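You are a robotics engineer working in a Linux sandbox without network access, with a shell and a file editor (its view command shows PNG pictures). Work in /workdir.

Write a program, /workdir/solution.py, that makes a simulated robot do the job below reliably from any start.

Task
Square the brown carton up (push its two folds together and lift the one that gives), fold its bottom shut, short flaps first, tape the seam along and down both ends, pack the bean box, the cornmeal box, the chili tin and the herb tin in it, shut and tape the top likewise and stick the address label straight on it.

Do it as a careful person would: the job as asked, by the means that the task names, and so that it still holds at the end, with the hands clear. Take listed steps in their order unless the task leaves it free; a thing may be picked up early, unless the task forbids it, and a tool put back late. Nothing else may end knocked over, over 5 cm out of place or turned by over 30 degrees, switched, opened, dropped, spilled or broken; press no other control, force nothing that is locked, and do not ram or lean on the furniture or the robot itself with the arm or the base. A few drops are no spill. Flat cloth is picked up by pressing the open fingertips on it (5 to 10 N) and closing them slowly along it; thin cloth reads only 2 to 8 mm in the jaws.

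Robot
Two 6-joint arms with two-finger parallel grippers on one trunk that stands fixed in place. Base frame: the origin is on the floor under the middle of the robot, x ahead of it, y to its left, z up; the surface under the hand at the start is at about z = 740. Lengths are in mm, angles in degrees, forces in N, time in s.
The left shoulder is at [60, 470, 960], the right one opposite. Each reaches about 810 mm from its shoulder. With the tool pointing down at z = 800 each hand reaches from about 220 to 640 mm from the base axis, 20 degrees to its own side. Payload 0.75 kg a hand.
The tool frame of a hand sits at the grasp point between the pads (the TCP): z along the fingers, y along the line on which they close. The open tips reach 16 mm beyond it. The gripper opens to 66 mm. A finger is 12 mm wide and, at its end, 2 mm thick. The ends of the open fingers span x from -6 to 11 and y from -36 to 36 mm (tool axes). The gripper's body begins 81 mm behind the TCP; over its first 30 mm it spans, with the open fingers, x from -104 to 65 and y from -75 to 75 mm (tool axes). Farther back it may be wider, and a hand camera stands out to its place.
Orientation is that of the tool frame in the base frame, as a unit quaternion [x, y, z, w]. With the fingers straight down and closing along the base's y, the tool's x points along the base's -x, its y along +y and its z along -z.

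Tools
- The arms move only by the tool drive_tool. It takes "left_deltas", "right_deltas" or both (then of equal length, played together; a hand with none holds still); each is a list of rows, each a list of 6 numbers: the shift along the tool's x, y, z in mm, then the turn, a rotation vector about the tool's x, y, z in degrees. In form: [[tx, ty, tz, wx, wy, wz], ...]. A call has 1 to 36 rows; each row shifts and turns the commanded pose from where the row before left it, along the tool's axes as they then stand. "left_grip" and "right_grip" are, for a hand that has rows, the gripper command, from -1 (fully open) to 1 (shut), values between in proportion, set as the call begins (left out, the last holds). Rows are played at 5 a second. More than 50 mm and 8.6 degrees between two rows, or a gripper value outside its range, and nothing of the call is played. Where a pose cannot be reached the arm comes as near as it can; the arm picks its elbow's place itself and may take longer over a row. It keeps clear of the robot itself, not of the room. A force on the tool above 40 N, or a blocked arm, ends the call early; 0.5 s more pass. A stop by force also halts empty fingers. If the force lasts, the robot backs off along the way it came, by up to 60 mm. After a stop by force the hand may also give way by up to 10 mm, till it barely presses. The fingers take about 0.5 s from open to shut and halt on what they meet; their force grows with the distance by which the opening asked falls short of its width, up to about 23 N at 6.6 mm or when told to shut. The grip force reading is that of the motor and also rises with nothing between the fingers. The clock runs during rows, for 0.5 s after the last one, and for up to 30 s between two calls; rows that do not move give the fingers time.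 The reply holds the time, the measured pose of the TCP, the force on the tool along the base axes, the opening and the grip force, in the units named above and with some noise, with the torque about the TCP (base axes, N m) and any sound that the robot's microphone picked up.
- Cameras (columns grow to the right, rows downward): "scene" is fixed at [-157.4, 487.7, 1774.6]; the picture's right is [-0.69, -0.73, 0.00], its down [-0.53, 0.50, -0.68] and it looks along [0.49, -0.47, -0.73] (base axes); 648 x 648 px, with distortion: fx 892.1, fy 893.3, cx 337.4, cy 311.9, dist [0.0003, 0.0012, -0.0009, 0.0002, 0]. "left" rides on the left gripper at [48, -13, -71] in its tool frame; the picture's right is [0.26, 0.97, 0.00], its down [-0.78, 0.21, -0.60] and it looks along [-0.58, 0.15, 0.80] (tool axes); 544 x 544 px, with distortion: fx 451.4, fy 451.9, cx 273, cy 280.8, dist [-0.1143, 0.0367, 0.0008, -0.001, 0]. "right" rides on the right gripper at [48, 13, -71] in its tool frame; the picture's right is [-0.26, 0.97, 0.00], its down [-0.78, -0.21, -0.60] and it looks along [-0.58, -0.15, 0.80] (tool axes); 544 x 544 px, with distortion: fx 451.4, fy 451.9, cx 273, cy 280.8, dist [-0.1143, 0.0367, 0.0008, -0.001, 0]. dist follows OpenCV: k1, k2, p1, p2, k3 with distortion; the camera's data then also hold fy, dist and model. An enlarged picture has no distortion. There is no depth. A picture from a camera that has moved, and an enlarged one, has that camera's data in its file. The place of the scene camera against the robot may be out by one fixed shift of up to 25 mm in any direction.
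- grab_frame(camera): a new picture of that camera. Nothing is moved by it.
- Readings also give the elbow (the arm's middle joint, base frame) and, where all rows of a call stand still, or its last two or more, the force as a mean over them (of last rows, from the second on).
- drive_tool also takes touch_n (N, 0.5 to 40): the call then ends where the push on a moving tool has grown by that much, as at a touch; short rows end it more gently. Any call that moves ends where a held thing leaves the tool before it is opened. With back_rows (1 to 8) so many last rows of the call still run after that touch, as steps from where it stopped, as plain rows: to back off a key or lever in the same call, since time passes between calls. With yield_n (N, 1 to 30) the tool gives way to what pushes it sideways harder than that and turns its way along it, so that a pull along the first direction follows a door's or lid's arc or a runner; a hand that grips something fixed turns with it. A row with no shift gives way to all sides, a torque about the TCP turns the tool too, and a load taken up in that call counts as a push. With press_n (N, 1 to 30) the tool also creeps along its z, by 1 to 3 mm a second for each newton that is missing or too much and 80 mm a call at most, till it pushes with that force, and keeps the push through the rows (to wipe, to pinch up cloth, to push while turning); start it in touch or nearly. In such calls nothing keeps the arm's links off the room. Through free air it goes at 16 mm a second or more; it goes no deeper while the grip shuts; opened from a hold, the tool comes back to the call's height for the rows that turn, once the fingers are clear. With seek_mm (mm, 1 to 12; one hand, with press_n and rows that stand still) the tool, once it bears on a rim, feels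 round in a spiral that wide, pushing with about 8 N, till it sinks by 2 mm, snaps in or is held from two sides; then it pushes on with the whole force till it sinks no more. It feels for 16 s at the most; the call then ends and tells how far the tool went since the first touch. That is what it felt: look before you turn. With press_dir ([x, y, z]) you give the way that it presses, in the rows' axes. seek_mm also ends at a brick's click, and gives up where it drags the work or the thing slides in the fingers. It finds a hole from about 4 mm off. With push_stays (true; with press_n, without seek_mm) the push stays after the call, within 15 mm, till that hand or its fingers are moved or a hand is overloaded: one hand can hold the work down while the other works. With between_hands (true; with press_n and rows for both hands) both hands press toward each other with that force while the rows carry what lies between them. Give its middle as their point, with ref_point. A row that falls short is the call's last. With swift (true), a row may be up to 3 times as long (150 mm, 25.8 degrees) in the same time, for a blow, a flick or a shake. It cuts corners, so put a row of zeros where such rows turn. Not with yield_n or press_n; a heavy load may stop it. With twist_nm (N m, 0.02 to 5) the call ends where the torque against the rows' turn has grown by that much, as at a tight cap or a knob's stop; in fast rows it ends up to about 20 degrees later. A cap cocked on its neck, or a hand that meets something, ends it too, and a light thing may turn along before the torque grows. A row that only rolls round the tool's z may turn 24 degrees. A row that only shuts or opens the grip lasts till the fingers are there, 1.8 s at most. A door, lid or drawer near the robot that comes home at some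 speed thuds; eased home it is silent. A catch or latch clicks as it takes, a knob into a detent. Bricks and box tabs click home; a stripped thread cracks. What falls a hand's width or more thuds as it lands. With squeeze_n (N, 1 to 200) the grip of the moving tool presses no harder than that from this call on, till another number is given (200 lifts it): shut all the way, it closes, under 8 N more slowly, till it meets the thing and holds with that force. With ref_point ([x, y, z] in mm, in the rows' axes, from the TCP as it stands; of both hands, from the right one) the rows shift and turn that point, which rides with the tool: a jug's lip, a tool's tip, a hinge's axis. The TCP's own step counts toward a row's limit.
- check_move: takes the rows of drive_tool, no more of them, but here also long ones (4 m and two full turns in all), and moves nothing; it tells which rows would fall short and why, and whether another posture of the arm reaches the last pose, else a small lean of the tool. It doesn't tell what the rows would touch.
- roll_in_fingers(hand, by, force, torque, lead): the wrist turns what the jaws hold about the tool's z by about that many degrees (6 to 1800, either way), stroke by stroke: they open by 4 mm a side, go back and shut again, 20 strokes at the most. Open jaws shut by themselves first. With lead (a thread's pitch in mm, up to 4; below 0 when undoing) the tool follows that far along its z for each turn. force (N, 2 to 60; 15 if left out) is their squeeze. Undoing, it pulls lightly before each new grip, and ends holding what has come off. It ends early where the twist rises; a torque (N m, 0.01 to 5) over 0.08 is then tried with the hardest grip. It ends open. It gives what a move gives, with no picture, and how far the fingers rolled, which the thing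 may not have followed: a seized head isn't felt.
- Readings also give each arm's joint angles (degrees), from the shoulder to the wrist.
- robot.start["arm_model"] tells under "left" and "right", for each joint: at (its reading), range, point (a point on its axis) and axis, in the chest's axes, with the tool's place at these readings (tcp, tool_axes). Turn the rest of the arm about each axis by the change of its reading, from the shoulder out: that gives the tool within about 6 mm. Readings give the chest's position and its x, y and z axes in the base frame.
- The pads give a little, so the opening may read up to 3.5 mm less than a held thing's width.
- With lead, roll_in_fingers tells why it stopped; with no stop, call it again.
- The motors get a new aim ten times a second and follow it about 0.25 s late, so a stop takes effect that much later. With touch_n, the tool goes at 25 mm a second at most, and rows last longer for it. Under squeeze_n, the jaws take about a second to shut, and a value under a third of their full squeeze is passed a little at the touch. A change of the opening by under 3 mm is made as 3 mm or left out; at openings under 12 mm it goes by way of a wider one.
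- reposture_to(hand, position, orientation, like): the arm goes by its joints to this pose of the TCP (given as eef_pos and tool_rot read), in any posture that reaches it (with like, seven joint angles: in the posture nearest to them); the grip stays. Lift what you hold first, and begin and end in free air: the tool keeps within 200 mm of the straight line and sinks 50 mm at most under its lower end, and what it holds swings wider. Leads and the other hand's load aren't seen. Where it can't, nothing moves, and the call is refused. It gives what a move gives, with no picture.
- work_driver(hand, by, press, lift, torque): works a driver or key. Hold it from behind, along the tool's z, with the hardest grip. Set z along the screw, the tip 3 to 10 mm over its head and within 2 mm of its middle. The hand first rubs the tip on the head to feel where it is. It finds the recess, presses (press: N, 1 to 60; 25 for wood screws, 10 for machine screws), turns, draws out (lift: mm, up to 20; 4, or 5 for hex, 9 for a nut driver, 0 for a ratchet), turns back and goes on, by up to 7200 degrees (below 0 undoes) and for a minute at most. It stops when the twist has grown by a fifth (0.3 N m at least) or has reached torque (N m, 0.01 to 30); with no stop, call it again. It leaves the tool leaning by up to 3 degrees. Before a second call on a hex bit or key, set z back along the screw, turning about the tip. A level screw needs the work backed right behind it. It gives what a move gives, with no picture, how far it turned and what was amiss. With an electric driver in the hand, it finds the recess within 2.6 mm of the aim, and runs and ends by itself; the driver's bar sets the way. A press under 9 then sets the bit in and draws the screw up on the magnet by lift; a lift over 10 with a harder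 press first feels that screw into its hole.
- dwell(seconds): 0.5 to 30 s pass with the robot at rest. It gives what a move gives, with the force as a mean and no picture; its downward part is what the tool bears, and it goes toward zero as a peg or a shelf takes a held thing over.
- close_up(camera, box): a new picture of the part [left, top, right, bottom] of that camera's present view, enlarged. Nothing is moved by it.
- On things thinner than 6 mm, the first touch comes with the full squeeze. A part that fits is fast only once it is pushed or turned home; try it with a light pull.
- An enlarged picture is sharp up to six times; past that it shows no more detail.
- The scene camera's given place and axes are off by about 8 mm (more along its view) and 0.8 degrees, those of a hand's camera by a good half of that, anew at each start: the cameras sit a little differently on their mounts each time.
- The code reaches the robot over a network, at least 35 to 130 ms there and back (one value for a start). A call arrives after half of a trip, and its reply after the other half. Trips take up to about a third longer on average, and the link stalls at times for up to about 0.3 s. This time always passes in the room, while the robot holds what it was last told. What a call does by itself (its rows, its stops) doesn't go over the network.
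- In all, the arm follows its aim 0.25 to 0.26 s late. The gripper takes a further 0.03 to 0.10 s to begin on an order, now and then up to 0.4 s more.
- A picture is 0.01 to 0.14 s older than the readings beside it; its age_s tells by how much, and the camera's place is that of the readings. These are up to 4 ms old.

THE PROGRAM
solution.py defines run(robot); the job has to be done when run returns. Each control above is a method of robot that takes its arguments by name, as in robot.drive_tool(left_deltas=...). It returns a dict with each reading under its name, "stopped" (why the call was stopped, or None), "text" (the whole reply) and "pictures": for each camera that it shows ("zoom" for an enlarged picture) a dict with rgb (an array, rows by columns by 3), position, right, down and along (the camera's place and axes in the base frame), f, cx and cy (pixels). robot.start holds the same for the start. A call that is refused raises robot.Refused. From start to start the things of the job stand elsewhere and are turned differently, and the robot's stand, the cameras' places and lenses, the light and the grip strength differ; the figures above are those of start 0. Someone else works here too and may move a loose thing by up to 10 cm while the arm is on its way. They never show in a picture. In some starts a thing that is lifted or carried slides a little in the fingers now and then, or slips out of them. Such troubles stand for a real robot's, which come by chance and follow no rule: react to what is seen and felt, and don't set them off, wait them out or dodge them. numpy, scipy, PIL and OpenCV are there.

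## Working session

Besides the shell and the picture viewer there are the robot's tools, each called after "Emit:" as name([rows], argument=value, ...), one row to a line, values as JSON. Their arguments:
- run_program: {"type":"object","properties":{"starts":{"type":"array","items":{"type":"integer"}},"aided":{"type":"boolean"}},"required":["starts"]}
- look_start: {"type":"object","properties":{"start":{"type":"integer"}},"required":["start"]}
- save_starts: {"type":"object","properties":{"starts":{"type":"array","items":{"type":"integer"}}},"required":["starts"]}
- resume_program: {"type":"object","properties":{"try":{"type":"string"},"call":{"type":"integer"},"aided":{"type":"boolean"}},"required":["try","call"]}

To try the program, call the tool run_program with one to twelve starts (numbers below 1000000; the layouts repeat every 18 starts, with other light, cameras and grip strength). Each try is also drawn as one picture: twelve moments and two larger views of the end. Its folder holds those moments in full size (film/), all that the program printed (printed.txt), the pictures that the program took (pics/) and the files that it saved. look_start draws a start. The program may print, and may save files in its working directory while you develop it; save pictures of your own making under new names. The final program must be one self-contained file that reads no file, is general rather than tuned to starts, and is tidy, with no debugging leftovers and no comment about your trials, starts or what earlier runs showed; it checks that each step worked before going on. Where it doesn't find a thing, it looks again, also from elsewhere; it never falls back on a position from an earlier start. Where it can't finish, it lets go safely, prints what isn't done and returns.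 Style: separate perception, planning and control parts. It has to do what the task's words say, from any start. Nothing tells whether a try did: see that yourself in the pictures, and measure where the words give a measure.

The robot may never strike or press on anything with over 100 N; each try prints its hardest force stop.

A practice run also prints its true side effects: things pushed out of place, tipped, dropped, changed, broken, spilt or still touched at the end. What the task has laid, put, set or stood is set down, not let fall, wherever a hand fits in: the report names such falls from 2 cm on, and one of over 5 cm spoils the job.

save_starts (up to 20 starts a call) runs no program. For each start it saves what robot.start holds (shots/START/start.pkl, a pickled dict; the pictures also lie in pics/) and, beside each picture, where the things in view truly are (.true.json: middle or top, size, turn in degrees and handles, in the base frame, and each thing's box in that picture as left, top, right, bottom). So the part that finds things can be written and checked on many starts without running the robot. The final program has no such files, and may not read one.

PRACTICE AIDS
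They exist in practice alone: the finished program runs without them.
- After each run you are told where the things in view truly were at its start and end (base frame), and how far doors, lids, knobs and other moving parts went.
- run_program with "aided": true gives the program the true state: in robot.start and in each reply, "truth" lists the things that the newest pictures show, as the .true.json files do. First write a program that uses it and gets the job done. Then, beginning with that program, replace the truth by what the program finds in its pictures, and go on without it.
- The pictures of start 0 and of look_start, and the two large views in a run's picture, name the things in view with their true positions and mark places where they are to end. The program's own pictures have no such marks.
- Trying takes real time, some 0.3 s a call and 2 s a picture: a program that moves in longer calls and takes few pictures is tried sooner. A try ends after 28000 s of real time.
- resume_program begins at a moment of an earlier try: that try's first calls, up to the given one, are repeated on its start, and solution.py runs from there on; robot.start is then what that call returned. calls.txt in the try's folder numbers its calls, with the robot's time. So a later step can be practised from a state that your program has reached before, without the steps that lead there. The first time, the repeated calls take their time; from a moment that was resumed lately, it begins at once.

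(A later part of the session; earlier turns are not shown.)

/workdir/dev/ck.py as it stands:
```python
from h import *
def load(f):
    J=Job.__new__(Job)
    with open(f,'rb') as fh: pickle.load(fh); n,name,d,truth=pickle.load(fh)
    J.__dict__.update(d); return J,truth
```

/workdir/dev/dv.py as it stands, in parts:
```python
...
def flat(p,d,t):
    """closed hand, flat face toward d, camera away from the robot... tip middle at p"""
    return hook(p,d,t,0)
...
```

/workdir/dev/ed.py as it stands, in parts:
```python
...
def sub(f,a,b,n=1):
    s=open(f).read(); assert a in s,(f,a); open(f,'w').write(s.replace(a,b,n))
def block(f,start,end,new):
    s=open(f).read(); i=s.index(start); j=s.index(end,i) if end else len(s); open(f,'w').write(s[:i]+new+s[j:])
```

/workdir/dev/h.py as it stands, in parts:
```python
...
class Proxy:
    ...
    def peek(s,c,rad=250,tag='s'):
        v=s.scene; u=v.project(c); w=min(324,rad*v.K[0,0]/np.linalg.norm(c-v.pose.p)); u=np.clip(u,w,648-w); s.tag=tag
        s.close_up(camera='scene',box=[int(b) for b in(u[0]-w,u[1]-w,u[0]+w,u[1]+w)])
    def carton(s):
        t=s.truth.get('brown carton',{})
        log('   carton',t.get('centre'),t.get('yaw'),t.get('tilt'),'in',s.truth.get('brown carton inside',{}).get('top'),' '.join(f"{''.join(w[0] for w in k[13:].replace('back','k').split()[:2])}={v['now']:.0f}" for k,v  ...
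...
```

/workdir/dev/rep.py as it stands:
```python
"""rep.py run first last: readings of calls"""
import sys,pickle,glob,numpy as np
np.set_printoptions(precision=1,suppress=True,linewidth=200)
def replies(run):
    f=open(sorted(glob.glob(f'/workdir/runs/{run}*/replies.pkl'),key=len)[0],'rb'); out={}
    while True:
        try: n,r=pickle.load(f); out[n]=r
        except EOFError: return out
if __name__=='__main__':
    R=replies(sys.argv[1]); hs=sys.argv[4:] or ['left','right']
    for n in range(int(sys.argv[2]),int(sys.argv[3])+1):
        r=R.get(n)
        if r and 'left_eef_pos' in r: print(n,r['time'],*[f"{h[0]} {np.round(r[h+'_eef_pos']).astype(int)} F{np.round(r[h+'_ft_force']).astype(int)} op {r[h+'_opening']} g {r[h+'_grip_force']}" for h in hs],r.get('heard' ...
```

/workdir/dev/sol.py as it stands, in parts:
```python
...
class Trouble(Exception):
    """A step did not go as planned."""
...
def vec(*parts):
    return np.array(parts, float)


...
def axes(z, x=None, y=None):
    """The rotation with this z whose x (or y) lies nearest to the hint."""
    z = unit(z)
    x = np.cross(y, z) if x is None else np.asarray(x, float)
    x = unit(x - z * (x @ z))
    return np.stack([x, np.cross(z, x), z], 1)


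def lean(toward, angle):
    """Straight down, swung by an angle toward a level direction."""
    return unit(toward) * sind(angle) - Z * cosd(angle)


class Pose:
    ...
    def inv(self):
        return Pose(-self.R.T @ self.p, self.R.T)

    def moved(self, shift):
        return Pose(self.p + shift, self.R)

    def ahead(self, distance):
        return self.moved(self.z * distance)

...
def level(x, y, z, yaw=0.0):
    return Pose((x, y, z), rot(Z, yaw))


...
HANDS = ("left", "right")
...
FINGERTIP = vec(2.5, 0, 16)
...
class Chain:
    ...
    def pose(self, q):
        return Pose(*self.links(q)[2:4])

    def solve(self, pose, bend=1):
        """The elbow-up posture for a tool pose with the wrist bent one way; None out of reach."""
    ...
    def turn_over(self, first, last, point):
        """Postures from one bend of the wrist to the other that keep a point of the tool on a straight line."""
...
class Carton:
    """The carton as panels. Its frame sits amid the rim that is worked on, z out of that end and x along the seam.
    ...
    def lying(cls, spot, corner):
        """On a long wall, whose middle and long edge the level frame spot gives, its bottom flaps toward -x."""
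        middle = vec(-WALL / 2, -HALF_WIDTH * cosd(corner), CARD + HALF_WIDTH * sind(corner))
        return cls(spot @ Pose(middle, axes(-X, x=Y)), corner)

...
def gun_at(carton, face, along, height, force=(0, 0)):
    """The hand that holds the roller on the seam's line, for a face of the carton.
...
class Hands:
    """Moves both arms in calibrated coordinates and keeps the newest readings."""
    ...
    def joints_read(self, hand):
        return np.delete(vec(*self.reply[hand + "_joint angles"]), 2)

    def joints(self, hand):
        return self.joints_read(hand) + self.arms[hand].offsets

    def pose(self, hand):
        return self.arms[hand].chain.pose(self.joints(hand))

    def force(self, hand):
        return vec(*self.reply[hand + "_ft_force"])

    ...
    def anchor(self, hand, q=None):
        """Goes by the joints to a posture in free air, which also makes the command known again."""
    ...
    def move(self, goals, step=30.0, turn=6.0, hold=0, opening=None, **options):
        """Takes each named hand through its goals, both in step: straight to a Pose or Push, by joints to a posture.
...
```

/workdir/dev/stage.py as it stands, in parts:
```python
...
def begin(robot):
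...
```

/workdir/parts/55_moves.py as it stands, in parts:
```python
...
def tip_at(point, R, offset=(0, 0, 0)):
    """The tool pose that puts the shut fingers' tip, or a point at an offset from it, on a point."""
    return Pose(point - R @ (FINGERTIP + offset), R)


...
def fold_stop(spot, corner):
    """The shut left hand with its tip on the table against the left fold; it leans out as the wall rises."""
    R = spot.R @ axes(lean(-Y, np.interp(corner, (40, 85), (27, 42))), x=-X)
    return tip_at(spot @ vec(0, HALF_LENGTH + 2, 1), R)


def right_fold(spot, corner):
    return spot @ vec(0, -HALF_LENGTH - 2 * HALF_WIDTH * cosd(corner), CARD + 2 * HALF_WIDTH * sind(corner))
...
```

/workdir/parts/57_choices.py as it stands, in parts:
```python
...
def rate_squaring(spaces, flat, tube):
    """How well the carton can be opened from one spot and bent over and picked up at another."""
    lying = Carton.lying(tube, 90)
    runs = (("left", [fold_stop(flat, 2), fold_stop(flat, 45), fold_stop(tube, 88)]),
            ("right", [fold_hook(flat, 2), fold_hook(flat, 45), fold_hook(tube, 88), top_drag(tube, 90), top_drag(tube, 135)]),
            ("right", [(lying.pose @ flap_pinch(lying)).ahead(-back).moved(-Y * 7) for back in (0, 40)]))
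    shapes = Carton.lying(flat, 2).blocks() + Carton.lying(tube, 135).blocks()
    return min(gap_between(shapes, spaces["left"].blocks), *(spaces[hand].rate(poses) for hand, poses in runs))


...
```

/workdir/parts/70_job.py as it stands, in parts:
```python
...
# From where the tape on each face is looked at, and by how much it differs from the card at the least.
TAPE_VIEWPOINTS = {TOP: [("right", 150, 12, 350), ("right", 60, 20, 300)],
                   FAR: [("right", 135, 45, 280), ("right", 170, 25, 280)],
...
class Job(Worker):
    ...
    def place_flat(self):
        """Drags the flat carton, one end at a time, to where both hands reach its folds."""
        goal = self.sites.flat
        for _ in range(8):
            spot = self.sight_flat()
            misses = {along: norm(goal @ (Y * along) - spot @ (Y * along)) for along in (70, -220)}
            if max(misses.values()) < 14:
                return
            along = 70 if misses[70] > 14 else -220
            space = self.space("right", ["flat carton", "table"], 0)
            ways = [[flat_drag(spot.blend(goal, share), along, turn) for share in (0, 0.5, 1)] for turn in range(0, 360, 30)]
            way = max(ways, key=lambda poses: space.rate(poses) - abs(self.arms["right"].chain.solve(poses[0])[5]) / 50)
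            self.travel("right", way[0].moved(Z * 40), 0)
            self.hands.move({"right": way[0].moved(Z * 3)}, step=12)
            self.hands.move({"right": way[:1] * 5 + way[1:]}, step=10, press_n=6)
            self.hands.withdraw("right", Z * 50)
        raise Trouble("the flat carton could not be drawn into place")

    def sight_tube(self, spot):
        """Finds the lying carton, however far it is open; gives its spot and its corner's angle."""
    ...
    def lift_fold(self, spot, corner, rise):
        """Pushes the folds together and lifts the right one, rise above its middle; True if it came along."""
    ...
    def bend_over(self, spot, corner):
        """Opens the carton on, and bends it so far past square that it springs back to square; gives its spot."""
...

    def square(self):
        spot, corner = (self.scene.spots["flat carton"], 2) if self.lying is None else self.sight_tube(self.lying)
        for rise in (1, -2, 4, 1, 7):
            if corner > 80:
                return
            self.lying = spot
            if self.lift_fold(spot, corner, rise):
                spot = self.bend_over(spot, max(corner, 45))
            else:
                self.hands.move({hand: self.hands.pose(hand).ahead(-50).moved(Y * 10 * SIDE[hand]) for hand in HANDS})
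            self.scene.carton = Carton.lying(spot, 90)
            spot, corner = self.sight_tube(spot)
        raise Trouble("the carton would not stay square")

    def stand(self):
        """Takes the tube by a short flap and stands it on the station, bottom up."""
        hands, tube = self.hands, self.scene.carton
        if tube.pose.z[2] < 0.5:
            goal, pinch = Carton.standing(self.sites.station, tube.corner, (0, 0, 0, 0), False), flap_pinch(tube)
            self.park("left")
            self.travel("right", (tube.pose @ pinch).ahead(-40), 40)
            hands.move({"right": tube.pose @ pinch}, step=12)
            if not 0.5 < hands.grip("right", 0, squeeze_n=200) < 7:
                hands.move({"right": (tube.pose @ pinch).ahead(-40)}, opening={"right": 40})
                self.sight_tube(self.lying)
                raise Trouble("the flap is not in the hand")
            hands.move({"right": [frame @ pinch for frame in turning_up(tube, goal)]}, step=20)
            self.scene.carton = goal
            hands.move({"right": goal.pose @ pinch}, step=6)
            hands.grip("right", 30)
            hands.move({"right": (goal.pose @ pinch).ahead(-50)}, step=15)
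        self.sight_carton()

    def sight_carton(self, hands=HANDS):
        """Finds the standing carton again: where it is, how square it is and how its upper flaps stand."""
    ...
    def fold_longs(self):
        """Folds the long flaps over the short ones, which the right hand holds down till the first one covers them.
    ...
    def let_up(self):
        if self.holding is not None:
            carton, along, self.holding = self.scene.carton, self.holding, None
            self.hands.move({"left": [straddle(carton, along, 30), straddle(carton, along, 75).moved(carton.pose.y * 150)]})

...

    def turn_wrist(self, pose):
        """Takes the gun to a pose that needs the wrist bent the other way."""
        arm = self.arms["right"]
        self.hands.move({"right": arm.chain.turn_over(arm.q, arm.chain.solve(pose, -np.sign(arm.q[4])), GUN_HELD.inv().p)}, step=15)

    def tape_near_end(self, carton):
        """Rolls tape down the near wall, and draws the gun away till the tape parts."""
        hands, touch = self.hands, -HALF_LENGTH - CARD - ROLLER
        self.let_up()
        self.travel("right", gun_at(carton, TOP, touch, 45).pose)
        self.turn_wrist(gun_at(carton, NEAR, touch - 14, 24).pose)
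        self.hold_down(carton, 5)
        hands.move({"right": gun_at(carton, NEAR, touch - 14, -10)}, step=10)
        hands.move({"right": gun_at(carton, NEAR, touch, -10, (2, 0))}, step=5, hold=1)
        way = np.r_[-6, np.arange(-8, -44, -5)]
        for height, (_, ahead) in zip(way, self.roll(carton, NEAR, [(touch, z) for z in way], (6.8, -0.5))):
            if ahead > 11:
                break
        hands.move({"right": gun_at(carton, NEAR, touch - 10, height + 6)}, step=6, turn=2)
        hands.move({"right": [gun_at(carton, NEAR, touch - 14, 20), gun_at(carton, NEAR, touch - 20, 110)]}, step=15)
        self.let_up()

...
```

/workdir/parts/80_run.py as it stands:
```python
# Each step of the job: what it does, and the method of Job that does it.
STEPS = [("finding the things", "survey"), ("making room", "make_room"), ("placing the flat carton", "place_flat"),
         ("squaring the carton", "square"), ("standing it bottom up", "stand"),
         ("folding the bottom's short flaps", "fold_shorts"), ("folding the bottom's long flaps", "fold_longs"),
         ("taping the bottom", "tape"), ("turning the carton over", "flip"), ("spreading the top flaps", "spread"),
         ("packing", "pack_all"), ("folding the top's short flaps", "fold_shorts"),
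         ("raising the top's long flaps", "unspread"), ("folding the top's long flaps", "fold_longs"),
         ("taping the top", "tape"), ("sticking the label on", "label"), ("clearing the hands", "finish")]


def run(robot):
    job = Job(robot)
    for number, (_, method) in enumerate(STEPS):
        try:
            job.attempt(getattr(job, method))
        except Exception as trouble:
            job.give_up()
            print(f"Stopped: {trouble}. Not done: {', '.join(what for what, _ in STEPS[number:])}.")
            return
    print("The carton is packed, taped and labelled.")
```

```bash
cd /workdir && ./py - <<'E'
from ed import *
sub('parts/55_moves.py','''    """The shut left hand with its tip on the table against the left fold; it leans out as the wall rises."""
    R = spot.R @ axes(lean(-Y, np.interp(corner, (40, 85), (27, 42))), x=-X)
    return tip_at(spot @ vec(0, HALF_LENGTH + 2, 1), R)''','''    """The shut left hand with its tip on the table against the left fold; it leans out as the wall rises.

    It is rolled so that the gripper's rail points away from where the label feeder may stand.
    """
    R = spot.R @ axes(lean(-Y, np.interp(corner, (40, 85), (27, 42))), x=-X) @ rot(Z, 30)
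    return tip_at(spot @ vec(0, HALF_LENGTH + 4, 2), R)''')
sub('parts/57_choices.py','''    runs = (("left", [fold_stop(flat, 2), fold_stop(flat, 45), fold_stop(tube, 88)]),''','''    runs = (("left", [fold_stop(flat, 2).moved(flat.y * 12), fold_stop(flat, 45), fold_stop(tube, 88)]),''')
sub('parts/70_job.py','''        """Drags the flat carton, one end at a time, to where both hands reach its folds."""''','''        """Drags the flat carton, one end at a time, to where both hands reach its folds; gives its spot."""''')
sub('parts/70_job.py','''            if max(misses.values()) < 14:
                return
''','''            if max(misses.values()) < 14:
                return spot
''')
block('parts/70_job.py','    def square(self):','    def stand(self):','''    def square(self):
        for rise in (1, -2, 4, 1, 7):
            spot, corner = (None, 2) if self.lying is None else self.sight_tube(self.lying)
            if corner > 80:
                return
            if corner < 6:
                self.scene.spots.setdefault("flat carton", spot)
                self.scene.carton = None
                spot = self.lying = self.place_flat()
            if self.lift_fold(spot, corner, rise):
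                self.lying = self.bend_over(spot, max(corner, 45))
            else:
                self.hands.move({hand: self.hands.pose(hand).ahead(-50).moved(Y * 10 * SIDE[hand]) for hand in HANDS})
            self.scene.carton = Carton.lying(self.lying, 90)
        raise Trouble("the carton would not stay square")

''')
sub('parts/80_run.py','''("making room", "make_room"), ("placing the flat carton", "place_flat"),
         ("squaring the carton", "square"), ("standing it bottom up", "stand"),
''','''("making room", "make_room"), ("squaring the carton", "square"),
         ("standing it bottom up", "stand"),
''')
E
cat dev/ed.py; for s in 1 3 5 7 8 10 11 13; do echo "-- $s"; grep -B3 "roll N" runs/101_start$s/log.txt | grep -E "roll N|at -(6|8|43)" | cut -c1-170 | head -6; done
```

```text
import re
def sub(f,a,b,n=1):
    s=open(f).read(); assert a in s,(f,a); open(f,'w').write(s.replace(a,b,n))
def block(f,start,end,new):
    s=open(f).read(); i=s.index(start); j=s.index(end,i) if end else len(s); open(f,'w').write(s[:i]+new+s[j:])
-- 1
  at -8 slant 30 rock 10 tcp [-179   33  -13] roller [-129    8  -11] tilt -1 yaw -3 e [-1  3  1] Mz 0.77 F [-10   5  -4] 22.6 [ 374 -155]
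  at -43 slant 29 rock 10 tcp [-178   33  -12] roller [-131    0  -48] tilt -1 yaw -4 e [-1  2  1] Mz 0.42 F [-7  1  0] 22.6 [ 375 -155]
  roll N  -6R(-2) -8 -13 -18R -23(-1) -28 -33 -38R -43(-1)
  at -8 slant 29 rock 9 tcp [-180   33  -12] roller [-126    3  -14] tilt -0 yaw -1 e [ 2 -1 -3] Mz 0.91 F [-7  3 -8] 22.6 [ 415 -151]
  at -43 slant 28 rock 10 tcp [-179   34  -12] roller [-127   -1  -47] tilt 0 yaw -2 e [1 1 0] Mz 0.51 F [-9  0  1] 22.6 [ 415 -151]
  roll N  -6R(1) -8 -13 -18 -23R(2) -28 -33 -38R -43(1)
-- 3
  at -8 slant 31 rock 10 tcp [-191   32   -9] roller [-129    8  -15] tilt -1 yaw -3 e [-2  3  1] Mz 0.63 F [-7  3 -3] 22.8 [ 369 -151]
  at -43 slant 30 rock 10 tcp [-190   32  -10] roller [-130    6  -51] tilt -1 yaw -3 e [-2  2  0] Mz 0.75 F [-6  2 -2] 22.8 [ 369 -152]
  roll N R -6(-3) -8 -13R -18 -23(-3) -28 -33R -38 -43(-2)
  at -8 slant 29 rock 9 tcp [-189   31  -10] roller [-125    0  -10] tilt 0 yaw -1 e [-1 -2  1] Mz 0.59 F [-6 -1  0] 22.4 [ 425 -155]
  at -43 slant 27 rock 9 tcp [-189   31  -11] roller [-127   -5  -44] tilt 1 yaw -2 e [-4  1  3] Mz 0.47 F [-8  2 -1] 22.4 [ 426 -155]
  roll N  -6R(-2) -8 -13 -18R -23(-2) -28 -33 -38R -43(-4)
-- 5
  at -8 slant 29 rock 1 tcp [-184   31   -7] roller [-112    4   14] tilt 3 yaw -3 e [10 -2  1] Mz -0.08 F [-1 -3 -1] 21.9 [ 384 -159]
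  roll N  -6R(10) -8
  at -8 slant 29 rock 7 tcp [-186   31   -8] roller [-129    5   -5] tilt 0 yaw -3 e [1 0 1] Mz 0.49 F [-4 -1 -3] 22.8 [ 383 -157]
  at -43 slant 27 rock 9 tcp [-186   31   -8] roller [-130    0  -46] tilt 0 yaw -5 e [ 3 -2  1] Mz 0.37 F [-5  0  0] 23.2 [ 383 -157]
  roll N  -6R(1) -8 -13 -18R -23(3) -28 -33 -38R -43(4)
  at -8 slant 30 rock 11 tcp [-192   30  -10] roller [-125    3  -16] tilt -2 yaw -1 e [ 0 -1  1] Mz 0.75 F [-7 -2 -1] 23.0 [ 426 -156]
-- 7
  at -8 slant 29 rock 9 tcp [-185   32  -10] roller [-129    4  -12] tilt -0 yaw -4 e [ 2  0 -1] Mz 0.65 F [-4  1 -6] 22.9 [ 377 -148]
  at -43 slant 27 rock 10 tcp [-185   33  -10] roller [-131   -1  -50] tilt -0 yaw -5 e [ 1 -1  0] Mz 0.41 F [-6  0  0] 22.9 [ 377 -148]
  roll N  -6R(0) -8 -13 -18R -23(1) -28 -33R -38 -43(1)
  roll N  -6(11)
  at -8 slant 30 rock 10 tcp [-181   33   -9] roller [-126    6  -12] tilt -1 yaw -2 e [6 0 0] Mz 0.60 F [-4 -3 -2] 23.2 snap [ 418 -153]
  at -43 slant 30 rock 11 tcp [-181   33   -9] roller [-127    7  -46] tilt -0 yaw -1 e [4 1 0] Mz 0.67 F [-6  0 -5] 23.2 [ 418 -153]
-- 8
  at -8 slant 28 rock 5 tcp [-175   38   -9] roller [-129    0   -4] tilt 2 yaw -3 e [ 3 -1 -1] Mz 0.71 F [-6 -1 -5] 22.8 [ 371 -162]
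  at -43 slant 27 rock 7 tcp [-175   38   -9] roller [-131   -2  -43] tilt 1 yaw -4 e [ 2 -1 -1] Mz 0.55 F [-6  0 -1] 23.0 [ 371 -162]
  roll N  -6R(1) -8 -13 -18 -23R(2) -28 -33 -38 -43R(2)
  at -8 slant 36 rock 7 tcp [-173   37   -8] roller [-129   27   -6] tilt -2 yaw 7 e [0 0 0] Mz 0.67 F [-8  2  0] 23.1 snap [ 416 -159]
  at -43 slant 33 rock 1 tcp [-170   36   -7] roller [-129   20  -15] tilt 3 yaw 9 e [-13   7   4] Mz -0.28 F [-14   4   3] 21.9 [ 416 -159]
  roll N  -6(-1) -8 -13 -18 -23(-3) -28 -33 -38 -43(-11)
-- 10
  at -8 slant 29 rock 10 tcp [-191   30   -9] roller [-129    5  -14] tilt -1 yaw -5 e [-3  1  0] Mz 0.72 F [-8  5 -5] 22.7 [ 381 -152]
  at -43 slant 28 rock 9 tcp [-190   32   -9] roller [-129   -2  -48] tilt -0 yaw -5 e [-4  0  2] Mz 0.50 F [-9  0  1] 22.7 [ 381 -150]
  roll N R -6(-3) -8 -13 -18R -23(-3) -28 -33R -38 -43(-3)
-- 11
  at -8 slant 29 rock 9 tcp [-184   31   -8] roller [-129   12  -10] tilt -1 yaw -3 e [-2  2 -1] Mz 0.86 F [-8  6 -6] 22.8 [ 375 -152]
  at -43 slant 28 rock 9 tcp [-183   31   -8] roller [-129    6  -47] tilt -0 yaw -4 e [-2  1  0] Mz 0.45 F [-8  0  0] 22.8 [ 375 -152]
  roll N R -6(-4) -8 -13 -18 -23R(-2) -28 -33 -38R -43(-2)
  at -8 slant 30 rock 9 tcp [-184   31   -8] roller [-127    7  -11] tilt -1 yaw -1 e [ 0  3 -3] Mz 0.88 F [-6  4 -6] 22.4 [ 423 -155]
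  at -43 slant 29 rock 9 tcp [-184   31   -9] roller [-127    5  -42] tilt -0 yaw -1 e [-2  3  0] Mz 0.44 F [-8  1  0] 22.8 [ 423 -155]
  roll N  -6R(-3) -8 -13 -18 -23R(-0) -28 -33 -38 -43R(-2)
-- 13
  roll N R -6R(12)
  roll N  -6(17)
  roll N  -6(15)
  at -8 slant 35 rock 2 tcp [-185   32  -10] roller [-114   19   11] tilt 1 yaw 3 e [10 -1  3] Mz -0.05 F [-2 -2  0] 21.8 snap [ 376 -137]
  roll N  -6(10) -8 -13
  roll N  -6(12)
```

```bash
cd /workdir && ./py - <<'E'
from ed import *
sub('parts/70_job.py','''        hands.move({"right": gun_at(carton, NEAR, touch - 14, -10)}, step=10)
        hands.move({"right": gun_at(carton, NEAR, touch, -10, (2, 0))}, step=5, hold=1)
        way = np.r_[-6, np.arange(-8, -44, -5)]
''','''        hands.move({"right": gun_at(carton, NEAR, touch - 14, -28)}, step=10)
        hands.move({"right": gun_at(carton, NEAR, touch, -28, (2, 0))}, step=5, hold=1)
        way = np.r_[-26, -20, -14, -9, -6, np.arange(-8, -44, -5)]
''')
sub('parts/70_job.py','''        """Rolls tape down the near wall, and draws the gun away till the tape parts."""''','''        """Sets the roller well under the rim, rolls it up there and then down the near wall, and draws the gun away till
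        the tape parts.
        """''')
block('parts/70_job.py','    def turn_wrist(self, pose):','    def tape_near_end(','''    def turn_wrist(self, pose):
        """Takes the gun to a pose that needs the wrist bent the other way; through the straight wrist it goes by the joints."""
        arm, bend = self.arms["right"], np.sign(self.arms["right"].q[4])
        way = arm.chain.turn_over(arm.q, arm.chain.solve(pose, -bend), GUN_HELD.inv().p)
        before, after = ([q for q in way if q[4] * sign > 6] for sign in (bend, -bend))
        self.hands.move({"right": [arm.q, *before]}, step=15)
        self.hands.anchor("right", after[0])
        self.hands.move({"right": after}, step=15)

''')
sub('parts/70_job.py','''TOP: [("right", 150, 12, 350), ("right", 60, 20, 300)],''','''TOP: [("right", 150, 12, 350), ("right", 100, 42, 300), ("left", -80, 42, 300), ("right", 60, 20, 300)],''')
E
./build; ls runs/101_start4/ck*; sed -n '/before 07tape/,$p' runs/101_start4/log.txt | grep -v "^  at " | cut -c1-190 | sed -n 1,48p
```

```text
runs/101_start4/ck_0066_01make_room.pkl
runs/101_start4/ck_0126_02place_flat.pkl
runs/101_start4/ck_0159_03square.pkl
runs/101_start4/ck_0177_04stand.pkl
runs/101_start4/ck_0191_05fold_shorts.pkl
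runs/101_start4/ck_0211_06fold_longs.pkl
runs/101_start4/ck_0237_07tape.pkl
runs/101_start4/ck_0581_08flip.pkl
runs/101_start4/ck_0602_09spread.pkl
runs/101_start4/ck_0612_10pack_all.pkl
runs/101_start4/ck_0731_11fold_shorts.pkl
runs/101_start4/ck_0751_12unspread.pkl
runs/101_start4/ck_0761_13fold_longs.pkl
runs/101_start4/ck_0786_14tape.pkl
== CK 237 before 07tape t=506.6
   find red [ 596.8 -535.2  740. ] 23.5 score 1.67
  roll F  -44(2) -40 -36 -32 -28(5) -24 -20 -16 -12(2) -8 -4 0 4(8) 8 12
  roll T  89(-9) 89 89 83 77(-2) 71 65 59 53(3) 47
   find red [ 608.  -532.8  740. ] 22.7 score 1.66
  roll T  98R(3) 98 98R 92 86(4) 80 74R 68 62(6) 56R 50 44 38R(5) 32 26 20R 14(4) 8 2R -4 -10(6) -16R -22 -28 -34R(5) -40 -46 -52 -58R(5) -64 -70R -76 -82(5) -88R -94 -100 -106(5) -112
  roll N  -6R(11)
   fit [ 365.1 -148.4   -3.3   88.5   89.9   94.7   88.    79.7] +- [ 0.6  0.4  0.3  0.7 12.   4.7 11.9  2.5] 0.71
   fit [-0.9  0.2  1.1] +- [0.7 0.4 1.3] 0.82
   fit [1.4 1.6 2.9] +- [0.9 1.2 1.1] 0.77
   fit [ 2.8 -0.4 -0.1] +- [0.7 0.5 0.9] 0.75
   fit [2.2 0.4 0.2] +- [0.9 0.7 1.1] 0.84
   fit [ 2.9  2.2 -0.4] +- [1.1 1.7 1.5] 0.67
  contrasts 22 19 18 20 27 35 45 53 60 66 69 72 -0 1 0 -1 -0 -0 71 0 -1 73 -0 -1 | bare {'T': 0, 'F': 3, 'N': 2}
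   find red [ 596.8 -530.4  740. ] 25.7 score 1.87
  roll F  -44(2) -40R -36 -32R -28(3) -24 -20 -16R -12(3) -8 -4 0 4R(8) 8 12
  roll N  -6(13)
   fit [ 362.3 -145.9   -3.9   88.6   90.1   95.7   86.9   79. ] +- [ 0.6  0.4  0.4  0.7 12.   6.1 11.8  2.6] 0.61
   fit [-0.6  0.1  0.8] +- [0.7 0.5 1.3] 0.81
   fit [1.8 0.7 3. ] +- [0.9 1.1 1. ] 0.78
   fit [ 2.  -0.4  0.6] +- [0.9 0.8 1.1] 0.88
   fit [1.9 1.1 0.6] +- [1.1 1.7 1.4] 0.69
  contrasts 24 21 19 22 29 37 47 54 61 67 70 72 54 49 49 75 1 0 73 -0 -1 | bare {'T': 0, 'F': 0, 'N': 2}
   find red [ 599.2 -527.2  740. ] 26.7 score 1.84
  roll N  -6(6) -8 -13 -18 -23(8) -28 -33
   fit [ 361.8 -144.5   -3.9   88.4   90.2   96.1   85.8   79.6] +- [ 0.6  0.4  0.4  0.7 12.   8.7 11.8  2.5] 0.6
   fit [ 361.4 -144.2   -3.8   88.    90.2   95.1   81.7   82.5] +- [ 0.5  0.4  0.4  0.6 12.   5.7  2.3  1.7] 0.62
   fit [ 0.4 -0.1  1.3] +- [0.6 0.5 1.2] 0.83
   fit [ 1.2 -0.   2.2] +- [0.8 1.  1. ] 0.79
   fit [ 1.6 -1.   0.6] +- [0.8 0.7 1. ] 0.93
   fit [2.4 1.2 0.5] +- [1.1 1.8 1.5] 0.67
  contrasts 22 20 19 21 28 36 47 53 62 68 70 72 53 47 48 74 2 0 75 0 -1 | bare {'T': 0, 'F': 0, 'N': 2}
   find red [ 598.4 -537.6  740. ] 23.3 score 1.84
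  roll N  -6R(2) -8 -13 -18R -23(3) -28 -33R -38 -43(3)
  OOR 551 row 14 (row 14: the arm can't take that pose from this posture; short by 6.0 mm and 2.0 degrees)
  RETRY 551 right hand out of reach, approached as far as the arm can ['tape:2046', 'put_gun_back:1924', 'turn_wrist:1991', 'move:1352', 'play:1373']
   carton [369.0, -71.0, 866.0] 175.0 90 in [362.0, -148.0, 911.0] kb=90 kt=-0 kw=92 fb=90 ft=2 lb=90 lt=-0 lw=88 rb=90 rt=0 rw=88
   est [ 361.4 -144.2  916.5] yaw -3.8 corner 88.0 [90.2 95.1 81.7 82.5]
   fit [ 360.7 -141.7   -3.7   88.2   90.3   96.6   83.3   80. ] +- [ 0.6  0.4  0.4  0.7 12.   9.  11.8  2.6] 0.57
   fit [ 360.4 -141.5   -3.7   87.6   90.2   96.8   80.2   82.1] +- [ 0.5  0.4  0.3  0.5 12.   3.9  2.5  1.5] 0.64
   fit [ 361.4 -141.9   -3.9   88.7   90.4   95.3   86.    78.6] +- [ 0.6  0.4  0.3  0.7 11.9  7.8  2.5  2.7] 0.71
   fit [-1.1 -0.1  1.2] +- [0.8 0.4 1.3] 0.79
   fit [1.7 1.  3.1] +- [0.9 1.  1. ] 0.76
   fit [ 1.3 -1.7  1. ] +- [0.8 0.7 1.1] 0.9
  contrasts 22 20 19 21 29 36 47 54 61 67 71 71 54 47 49 72 61 52 | bare {'T': 0, 'F': 0, 'N': 0}
   carton [369.0, -71.0, 866.0] 175.0 90 in [362.0, -148.0, 911.0] kb=90 kt=-1 kw=92 fb=90 ft=2 lb=90 lt=-0 lw=88 rb=90 rt=0 rw=88
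   est [ 361.4 -141.9  916.5] yaw -3.9 corner 88.7 [90.4 95.3 86.  78.6]
== CK 581 before 08flip t=1030.3
```

```bash
cd /workdir && sed -n '/before 13fold/,$p' runs/101_start4/log.txt | cut -c1-200 | sed -n 1,52p | grep -v "at -[0-9]"
```

```text
== CK 761 before 13fold_longs t=1387.2
   fit [ 415.7 -144.9   -4.6   91.6   88.1   87.5   88.3   87. ] +- [ 0.8  0.5  0.4  0.6 12.   2.8 12.   4.5] 0.87
   fit [ 419.4 -147.4   -4.6   90.6   89.6   91.1   88.9   91.5] +- [ 0.5  0.4  0.4  0.6 11.8  3.6 11.6  2.5] 0.89
   carton [423.0, -78.0, 792.0] -6.0 90 in [415.0, -154.0, 748.0] kb=90 kt=90 kw=91 fb=90 ft=90 lb=90 lt=90 lw=89 rb=90 rt=90 rw=89
   est [ 419.4 -147.4  842.8] yaw -4.6 corner 90.6 [89.6 91.1 88.9 91.5]
== CK 786 before 14tape t=1454.6
   find red [ 605.6 -549.6  740. ] 19.9 score 1.46
  roll F  -44(4) -40 -36 -32 -28(6) -24 -20 -16 -12R(5) -8 -4 0R 4(14) 8 12
  at 89 slant 36 rock -2 tcp [-183   36  -16] roller [75 27 15] tilt -6 yaw 2 e [-6  9 -1] Mz -0.19 F [-1  0  9] 21.8 [ 415 -154]
  at 83 slant 37 rock -1 tcp [-183   36  -16] roller [72 25 15] tilt -7 yaw 2 e [-8 11 -2] Mz -0.03 F [ 4  3 10] 21.8 [ 415 -154]
  at 71 slant 36 rock -2 tcp [-183   35  -16] roller [67 18 15] tilt -6 yaw 2 e [-6  8 -3] Mz -0.11 F [ 4  2 10] 21.8 [ 415 -154]
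  at 59 slant 35 rock -1 tcp [-183   35  -16] roller [45 17 15] tilt -5 yaw 0 e [-6  6 -3] Mz -0.23 F [ 5  1 12] 21.8 [ 415 -154]
  at 53 slant 35 rock -1 tcp [-183   35  -16] roller [39 18 15] tilt -5 yaw 0 e [-6  5 -4] Mz -0.16 F [ 4  1 12] 21.8 [ 415 -154]
  at 47 slant 34 rock -0 tcp [-183   35  -15] roller [32 15 15] tilt -4 yaw -0 e [-6  5 -5] Mz -0.11 F [ 6  1 11] 21.8 [ 415 -154]
  roll T  89(-1) 89 89 83 77(2) 71 65 59 53(4) 47
   find red [ 598.4 -535.2  740. ] 24.0 score 1.58
  STOP 849 stopped in row 6 (right hand): the held thing left the tool; the commanded pose is now the measured one
  RETRY 849 stopped in row 6 (right hand): the held thing left the tool; the commanded pose is now the measured one ['tape:2037', 'take_gun:1916', 'move:1352', 'play:1373']
   carton [423.0, -78.0, 792.0] -6.0 90 in [415.0, -154.0, 748.0] kb=90 kt=89 kw=91 fb=90 ft=89 lb=90 lt=90 lw=89 rb=90 rt=90 rw=89
   est [ 419.4 -147.4  842.8] yaw -4.6 corner 90.6 [89.6 91.1 88.9 91.5]
   find red [ 461.4 -648.6  740. ] -69.8 score 0.97
  RETRY 855 the tape gun is not in the hand ['recover:1665', 'free_hands:1658', 'check_hold:1576']
   carton [423.0, -78.0, 792.0] -6.0 90 in [415.0, -154.0, 748.0] kb=90 kt=53 kw=91 fb=90 ft=53 lb=90 lt=88 lw=89 rb=90 rt=88 rw=89
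   est [ 419.4 -147.4  842.8] yaw -4.6 corner 90.6 [89.6 91.1 88.9 91.5]
   fit [ 418.4 -148.5   -4.6   90.2   89.7   55.9   89.    92.8] +- [ 0.6  0.3  0.3  0.6 12.   1.8 11.7 11.5] 0.65
   fit [ 418.4 -148.5   -4.7   90.1   89.8   56.1   89.2   92.6] +- [ 0.5  0.4  0.3  0.6 12.   1.9 11.7  8.5] 0.76
   fit [ 416.9 -146.7   -4.    90.5   87.9   58.5   88.    86.5] +- [ 1.   0.6  0.5  0.8 11.9  2.6 12.   6.5] 0.67
   fit [ 417.5 -153.8   -7.3   91.7   90.    85.1   89.7   66. ] +- [ 1.   0.4  0.3  0.8 12.   7.6 11.8  0.8] 0.87
  RETRY 882 a long flap did not stay shut ['tape:2030', 'fold_longs:1889']
   carton [426.0, -85.0, 792.0] -8.0 90 in [415.0, -161.0, 748.0] kb=90 kt=67 kw=91 fb=90 ft=70 lb=90 lt=89 lw=89 rb=90 rt=88 rw=89
   est [ 417.5 -153.8  842.8] yaw -7.3 corner 91.7 [90.  85.1 89.7 66. ]
   fit [ 419.4 -153.8   -7.3   90.2   89.4   59.7   89.9   56.2] +- [ 0.7  0.3  0.3  0.6 11.7  2.6 11.9  2.1] 0.81
   fit [ 419.  -153.9   -7.1   89.9   89.5   56.    89.8   55.1] +- [ 0.6  0.3  0.3  0.6 12.   2.1 11.9  1.6] 0.88
   fit [ 416.9 -152.    -8.3   91.3   87.8   57.9   88.    87.1] +- [ 0.9  0.7  0.5  0.8 11.9  2.7 12.   5.2] 0.85
   fit [ 416.5 -162.   -10.8   91.5   90.    86.3   89.7   65. ] +- [ 1.   0.4  0.4  0.9 12.   8.4 11.9  0.8] 0.76
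  RETRY 910 a long flap did not stay shut ['tape:2030', 'fold_longs:1889']
   carton [430.0, -93.0, 792.0] -12.0 90 in [414.0, -168.0, 748.0] kb=90 kt=70 kw=91 fb=90 ft=69 lb=90 lt=89 lw=89 rb=90 rt=89 rw=89
   est [ 416.5 -162.   842.8] yaw -10.8 corner 91.5 [90.  86.3 89.7 65. ]
   fit [ 418.6 -161.6  -10.9   90.6   89.6   58.7   89.9   56.1] +- [ 0.7  0.3  0.3  0.6 11.9  2.2 11.9  1.5] 0.74
   fit [ 418.6 -161.   -10.7   90.5   89.    57.4   90.2   54.7] +- [ 0.6  0.3  0.3  0.6 11.7  2.  11.8  1.5] 0.86
   fit [ 416.2 -159.1  -12.3   91.8   88.    56.9   88.    89.5] +- [ 1.   0.6  0.5  0.8 11.9  3.1 12.   4.7] 0.84
   fit [ 417.7 -167.9  -13.1   91.3   90.    84.9   89.9   66.6] +- [ 1.   0.4  0.4  0.8 12.   8.  11.9  0.7] 0.83
  RETRY 938 a long flap did not stay shut ['tape:2030', 'fold_longs:1889']
   carton [433.0, -99.0, 792.0] -14.0 90 in [414.0, -174.0, 748.0] kb=90 kt=71 kw=91 fb=90 ft=70 lb=90 lt=89 lw=89 rb=90 rt=89 rw=89
   est [ 417.7 -167.9  842.8] yaw -13.1 corner 91.3 [90.  84.9 89.9 66.6]
   fit [ 418.8 -166.9  -13.    90.1   90.1   59.7   89.9   55.4] +- [ 0.7  0.3  0.3  0.6 12.   2.7 11.8  1.7] 0.64
   fit [ 417.8 -166.8  -12.8   90.2   90.1   56.3   90.1   54.4] +- [ 0.6  0.3  0.3  0.6 12.   1.8 11.8  1.3] 0.84
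   fit [ 416.5 -163.6  -14.6   91.5   87.7   58.2   88.    89. ] +- [ 1.   0.7  0.6  0.9 11.9  3.1 12.   5.6] 0.76
   fit [ 417.4 -172.1  -15.    91.1   90.    86.7   90.3   65.2] +- [ 0.9  0.4  0.4  0.8 12.   9.6 11.9  0.8] 0.83
  RETRY 966 a long flap did not stay shut ['tape:2030', 'fold_longs:1889']
```

```bash
cd /workdir && cat > dev/exp.py <<'E'
from tp import *
def run(robot):
    P,J,first=begin(robot); P.quiet=True; H=J.hands
    J.let_up(); J.sight_carton()
    _m=Hands.move
    def mv(s,g,*a,**k):
        _m(s,g,*a,**k)
        if k.get('turn')!=7.5:
            K=J.scene.carton; P.peek(K.pose.p,200); P.carton(); log('      ',*[f"{h} {(K.pose.inv()@(H.pose(h)@FINGERTIP)).round()} F{H.force(h).round()}" for h in g])
    Hands.move=mv
    try: J.fold_longs()
    except Trouble as e: log(e)
E
```

```text
(no output)
```

Emit:
resume_program(try="101_start4", call=786, aided=true)

```text
start 4: the program ran to its end; ended at 1523 s after 29 calls; force stops 0; side effects: parcel back top is still touched; parcel front top is still touched; picture: runs/103_start4/film.png
truly, at the start (base frame, mm): bean box middle [255.0, -3.0, 760.0], turned -8.0 degrees; brown carton inside top [307.0, -214.0, 818.0], turned -90.0 degrees; cornmeal box middle [392.0, -54.0, 760.0], turned 1.0 degrees; chili tin middle [574.0, -107.0, 760.0], turned -88.0 degrees; herb tin middle [253.0, 78.0, 760.0], turned 3.0 degrees; address label middle [557.0, 100.0, 815.0], turned -95.0 degrees; brown carton left wall middle [352.0, -179.0, 748.0], turned to 2.0 degrees (shut 90.0, open 0.0); brown carton left top flap middle [437.0, -180.0, 748.0], turned to 0.0 degrees (shut 90.0, open 0.0); brown carton left bottom flap middle [267.0, -179.0, 748.0], turned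 to 0.0 degrees (shut 90.0, open 0.0); brown carton front top flap middle [441.0, -215.0, 742.0], turned to 0.0 degrees (shut 90.0, open 0.0); brown carton front bottom flap middle [263.0, -214.0, 742.0], turned to 0.0 degrees (shut 90.0, open 0.0); brown carton back wall middle [352.0, -364.0, 751.0], turned to 178.0 degrees (shut 90.0, open 0.0); label feeder middle [583.0, 98.0, 777.0], turned -95.0 degrees; brown carton back top flap middle [440.0, -365.0, 751.0], turned to 0.0 degrees (shut 90.0, open 0.0); brown carton back bottom flap middle [263.0, -364.0, 751.0], turned to 0.0 degrees (shut 90.0, open 0.0); wooden tray middle [347.0, 340.0, 752.0], turned -90.0 degrees
truly, at the end (base frame, mm): brown carton middle [433.0, -46.0, 792.0], turned -22.0 degrees; cornmeal box middle [344.0, -134.0, 767.0], turned 156.0 degrees; herb tin middle [440.0, -167.0, 767.0], turned -22.0 degrees; address label middle [557.0, 100.0, 815.0], turned -95.0 degrees; brown carton left top flap middle [337.0, -89.0, 839.0], turned to 90.0 degrees (shut 90.0, open 0.0); brown carton front top flap middle [419.0, -81.0, 843.0], turned to 90.3 degrees (shut 90.0, open 0.0); brown carton back top flap middle [391.0, -153.0, 843.0], turned to 90.3 degrees (shut 90.0, open 0.0); brown carton left wall middle [301.0, -74.0, 792.0], turned to 89.4 degrees (shut 90.0, open 0.0); brown carton back wall middle [376.0, -188.0, 792.0], turned to 90.6 degrees (shut 90.0, open 0.0); brown carton right top flap middle [473.0, -146.0, 839.0], turned to 90.0 degrees (shut 90.0, open 0.0); brown carton back bottom flap middle [391.0, -153.0, 742.0], turned to 90.0 degrees (shut 90.0, open 0.0); brown carton right wall middle [508.0, -160.0, 792.0], turned to 89.4 degrees (shut 90.0, open 0.0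); red tape gun middle [444.0, -560.0, 769.0], turned 15.0 degrees; label feeder middle [583.0, 98.0, 777.0], turned -95.0 degrees; leaflet middle [735.0, -305.0, 873.0], turned -89.0 degrees; wooden tray middle [347.0, 340.0, 752.0], turned -90.0 degrees
truly, parts that move: brown carton left wall turns from 90 (shut) to 0 (open) degrees: 2 at the start, 2 to 135 on the way, 89.4 at the end; brown carton left top flap turns from 90 (shut) to 0 (open) degrees: 0 at the start, 0 to 131.9 on the way, 90 at the end; brown carton left bottom flap turns from 90 (shut) to 0 (open) degrees: 0 at the start, 0 to 140.7 on the way, 89.7 at the end; brown carton front top flap turns from 90 (shut) to 0 (open) degrees: 0 at the start, -57.5 to 90.3 on the way, 90.3 at the end; brown carton front bottom flap turns from 90 (shut) to 0 (open) degrees: 0 at the start, 0 to 90.4 on the way, 90 at the end; brown carton back wall turns from 90 (shut) to 0 (open) degrees: 178 at the start, 45 to 178 on the way, 90.6 at the end; brown carton back top flap turns from 90 (shut) to 0 (open) degrees: 0 at the start, -62.4 to 90.3 on the way, 90.3 at the end; brown carton back bottom flap turns from 90 (shut) to 0 (open) degrees: 0 at the start, -1.6 to 90.4 on the way, 90 at the end
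```

```bash
cd /workdir; N=60 W=200 R=103_start4 ./last 4 330 'v*_s.jpg'
```

```text
/workdir/runs/103_start4
resumed (np.float64(0.0), '/workdir/runs/101_start4/ck_0786_14tape.pkl')
   fit [ 407.1 -110.2  -21.5   91.2   89.8   31.7   90.3   95.7] +- [ 0.6  0.4  0.3  0.7 12.   4.  11.8  9.8] 0.71
   carton [433.0, -46.0, 792.0] -22.0 90 in [404.0, -117.0, 748.0] kb=90 kt=53 kw=91 fb=90 ft=83 lb=90 lt=89 lw=89 rb=90 rt=89 rw=89
       left [-42. -18.  11.] F[-1.  1.  3.]
   carton [433.0, -46.0, 792.0] -22.0 90 in [404.0, -117.0, 748.0] kb=90 kt=53 kw=91 fb=90 ft=90 lb=90 lt=90 lw=89 rb=90 rt=90 rw=89
       left [-40.  25.   1.] F[-4.  6. 11.]
   carton [433.0, -46.0, 792.0] -22.0 90 in [404.0, -117.0, 748.0] kb=90 kt=85 kw=91 fb=90 ft=90 lb=90 lt=90 lw=89 rb=90 rt=90 rw=89
       right [25. 17.  4.] F[ 1. -1.  0.]
   carton [433.0, -46.0, 792.0] -22.0 90 in [404.0, -117.0, 748.0] kb=90 kt=82 kw=91 fb=90 ft=84 lb=90 lt=89 lw=89 rb=90 rt=89 rw=89
       left [-41.  75. 106.] F[ 0. -1. -3.]
   fit [ 404.8 -107.9  -21.9   91.7   88.    87.1   88.    85.4] +- [ 0.6  0.6  0.4  0.6 12.   2.6 12.   2.5] 0.76
   carton [433.0, -46.0, 792.0] -22.0 90 in [404.0, -117.0, 748.0] kb=90 kt=90 kw=91 fb=90 ft=90 lb=90 lt=90 lw=89 rb=90 rt=90 rw=89
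       left [-52.  -3.   3.] F[-2.  2. 28.]
   carton [433.0, -46.0, 792.0] -22.0 90 in [404.0, -117.0, 748.0] kb=90 kt=90 kw=91 fb=90 ft=90 lb=90 lt=90 lw=89 rb=90 rt=90 rw=89
       right [ 28. -53.  71.] F[ 4.  2. -2.]
   fit [ 407.6 -110.8  -21.5   90.4   89.1   90.2   90.1   89.7] +- [ 0.6  0.4  0.4  0.6 11.7  8.5 11.8  2. ] 0.82
```

View /workdir/pics/a.jpg

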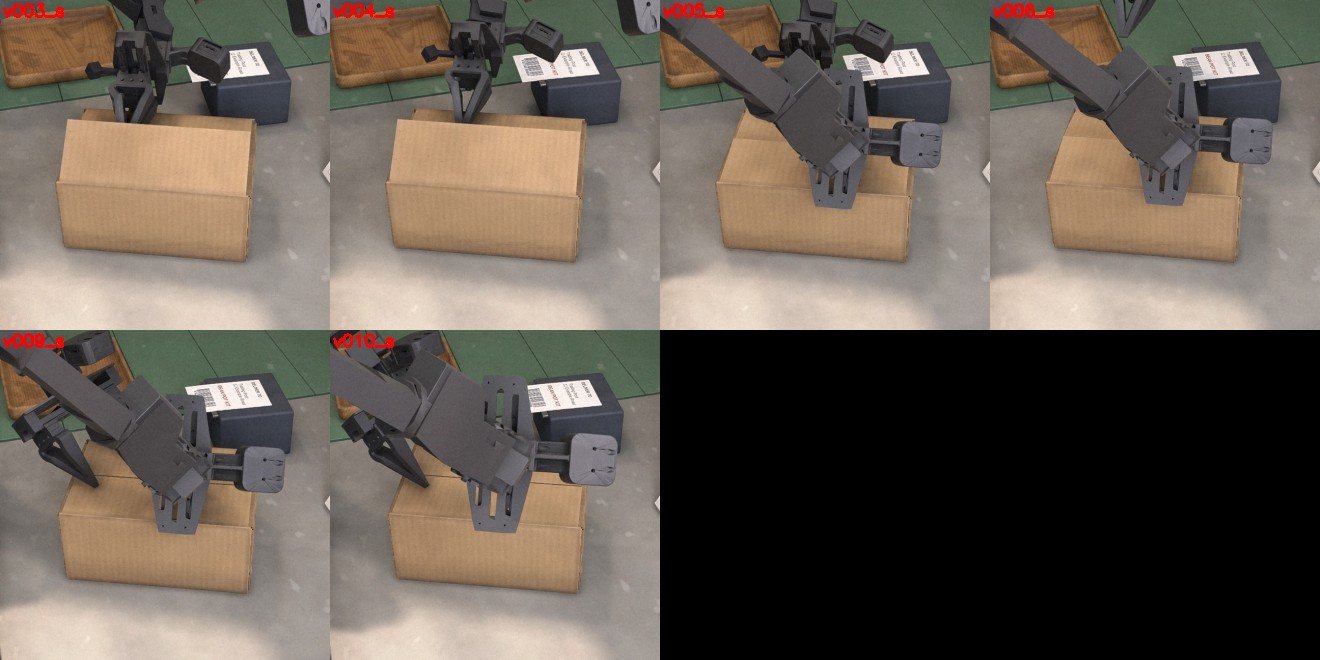

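```bash
cd /workdir && ./py - <<'E'
from rep import *
from sol import *
import ck,glob
R=replies('101_start4'); J,tr=ck.load(glob.glob('/workdir/runs/101_start4/ck_0786*')[0]); A=J.hands.arms
K=level(419,-153.9,842.8,-7.1)
for n in range(884,911):
    r=R.get(n)
    if r and 'left_eef_pos' in r:
        T={h:K.inv()@(A[h].chain.pose(np.delete(vec(*r[h+'_joint angles']),2)+A[h].offsets)@FINGERTIP) for h in HANDS}
        print(n,r['time'],*[f"{h[0]} {T[h].round().astype(int)} F{np.round(r[h+'_ft_force']).astype(int)} {r[h+'_opening']:.0f}" for h in HANDS])
E
cd runs/101_start4; ls v*.jpg | tail -42 | head -22 | tr '\n' ' '
```

```text
884 1623.0 l [-44 140 139] F[ 2 -4 -1] 66 r [ -40 -247   88] F[1 0 2] 66
885 1625.2 l [-145  198  193] F[ 1 -4  1] 66 r [ -40 -246   88] F[ 1 -1  1] 66
887 1629.0 l [-146  198  192] F[ 1 -3  0] 66 r [ 44 -18 216] F[ 0  0 -2] 66
889 1630.2 l [-146  198  193] F[-1  3 -2] 66 r [ 45 -18 218] F[-1  0 -2] 66
891 1631.2 l [-145  198  194] F[-2  1 -2] 66 r [ 46 -18 221] F[-6 -2 -2] 66
893 1635.1 l [-38 -15 153] F[-4  5  1] 0 r [ 47 -18 221] F[-4 -2 -2] 66
894 1639.4 l [-30 -29  87] F[-3  6  1] 0 r [ 48 -19 221] F[-4  0 -1] 66
895 1645.6 l [-32  11  58] F[-4  5  0] 0 r [ 48 -19 221] F[-3  0 -1] 66
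896 1649.6 l [-32  10  58] F[-4  4  1] 0 r [25  8 71] F[1 1 2] 0
897 1653.4 l [-32  10  59] F[-4  4  1] 0 r [25 16  2] F[-2 -1  0] 0
898 1657.0 l [-33   9  58] F[-3  3  1] 0 r [25 16  2] F[-2 -1  0] 0
899 1659.8 l [-37  68 180] F[ 5 -4  0] 0 r [25 17  3] F[-2 -1  0] 0
900 1661.7 l [-144  198  192] F[ 3 -2  0] 66 r [25 17  3] F[-1 -1  0] 0
902 1665.9 l [-48 140 282] F[-3  3 -2] 66 r [26 18  5] F[ 0 -1  1] 0
904 1670.6 l [-53  -1 161] F[-3  7 -1] 66 r [26 18  5] F[0 0 0] 0
905 1674.6 l [-52  -6  27] F[ 0 -1  8] 66 r [27 18  5] F[-1  0  0] 0
906 1676.2 l [-53  -6  24] F[ 0 -1  6] 66 r [ 26 -54  70] F[ 4  1 -2] 0
907 1679.4 l [-53  -6  24] F[ 1 -1  6] 66 r [ 44 -18 221] F[-6 -2 -2] 66
909 1683.2 l [-53  -6  22] F[0 0 5] 66 r [ -38 -252   88] F[2 0 1] 66
v165_s.jpg v166_right.jpg v167_s.jpg v168_right.jpg v169_s.jpg v170_left.jpg v171_right.jpg v172_left.jpg v173_right.jpg v174_left.jpg v175_left.jpg v176_right.jpg v177_right.jpg v178_s.jpg v179_left.jpg v180_right.jpg v181_left.jpg v182_right.jpg v183_left.jpg v184_left.jpg v185_right.jpg v186_right.jpg 
```

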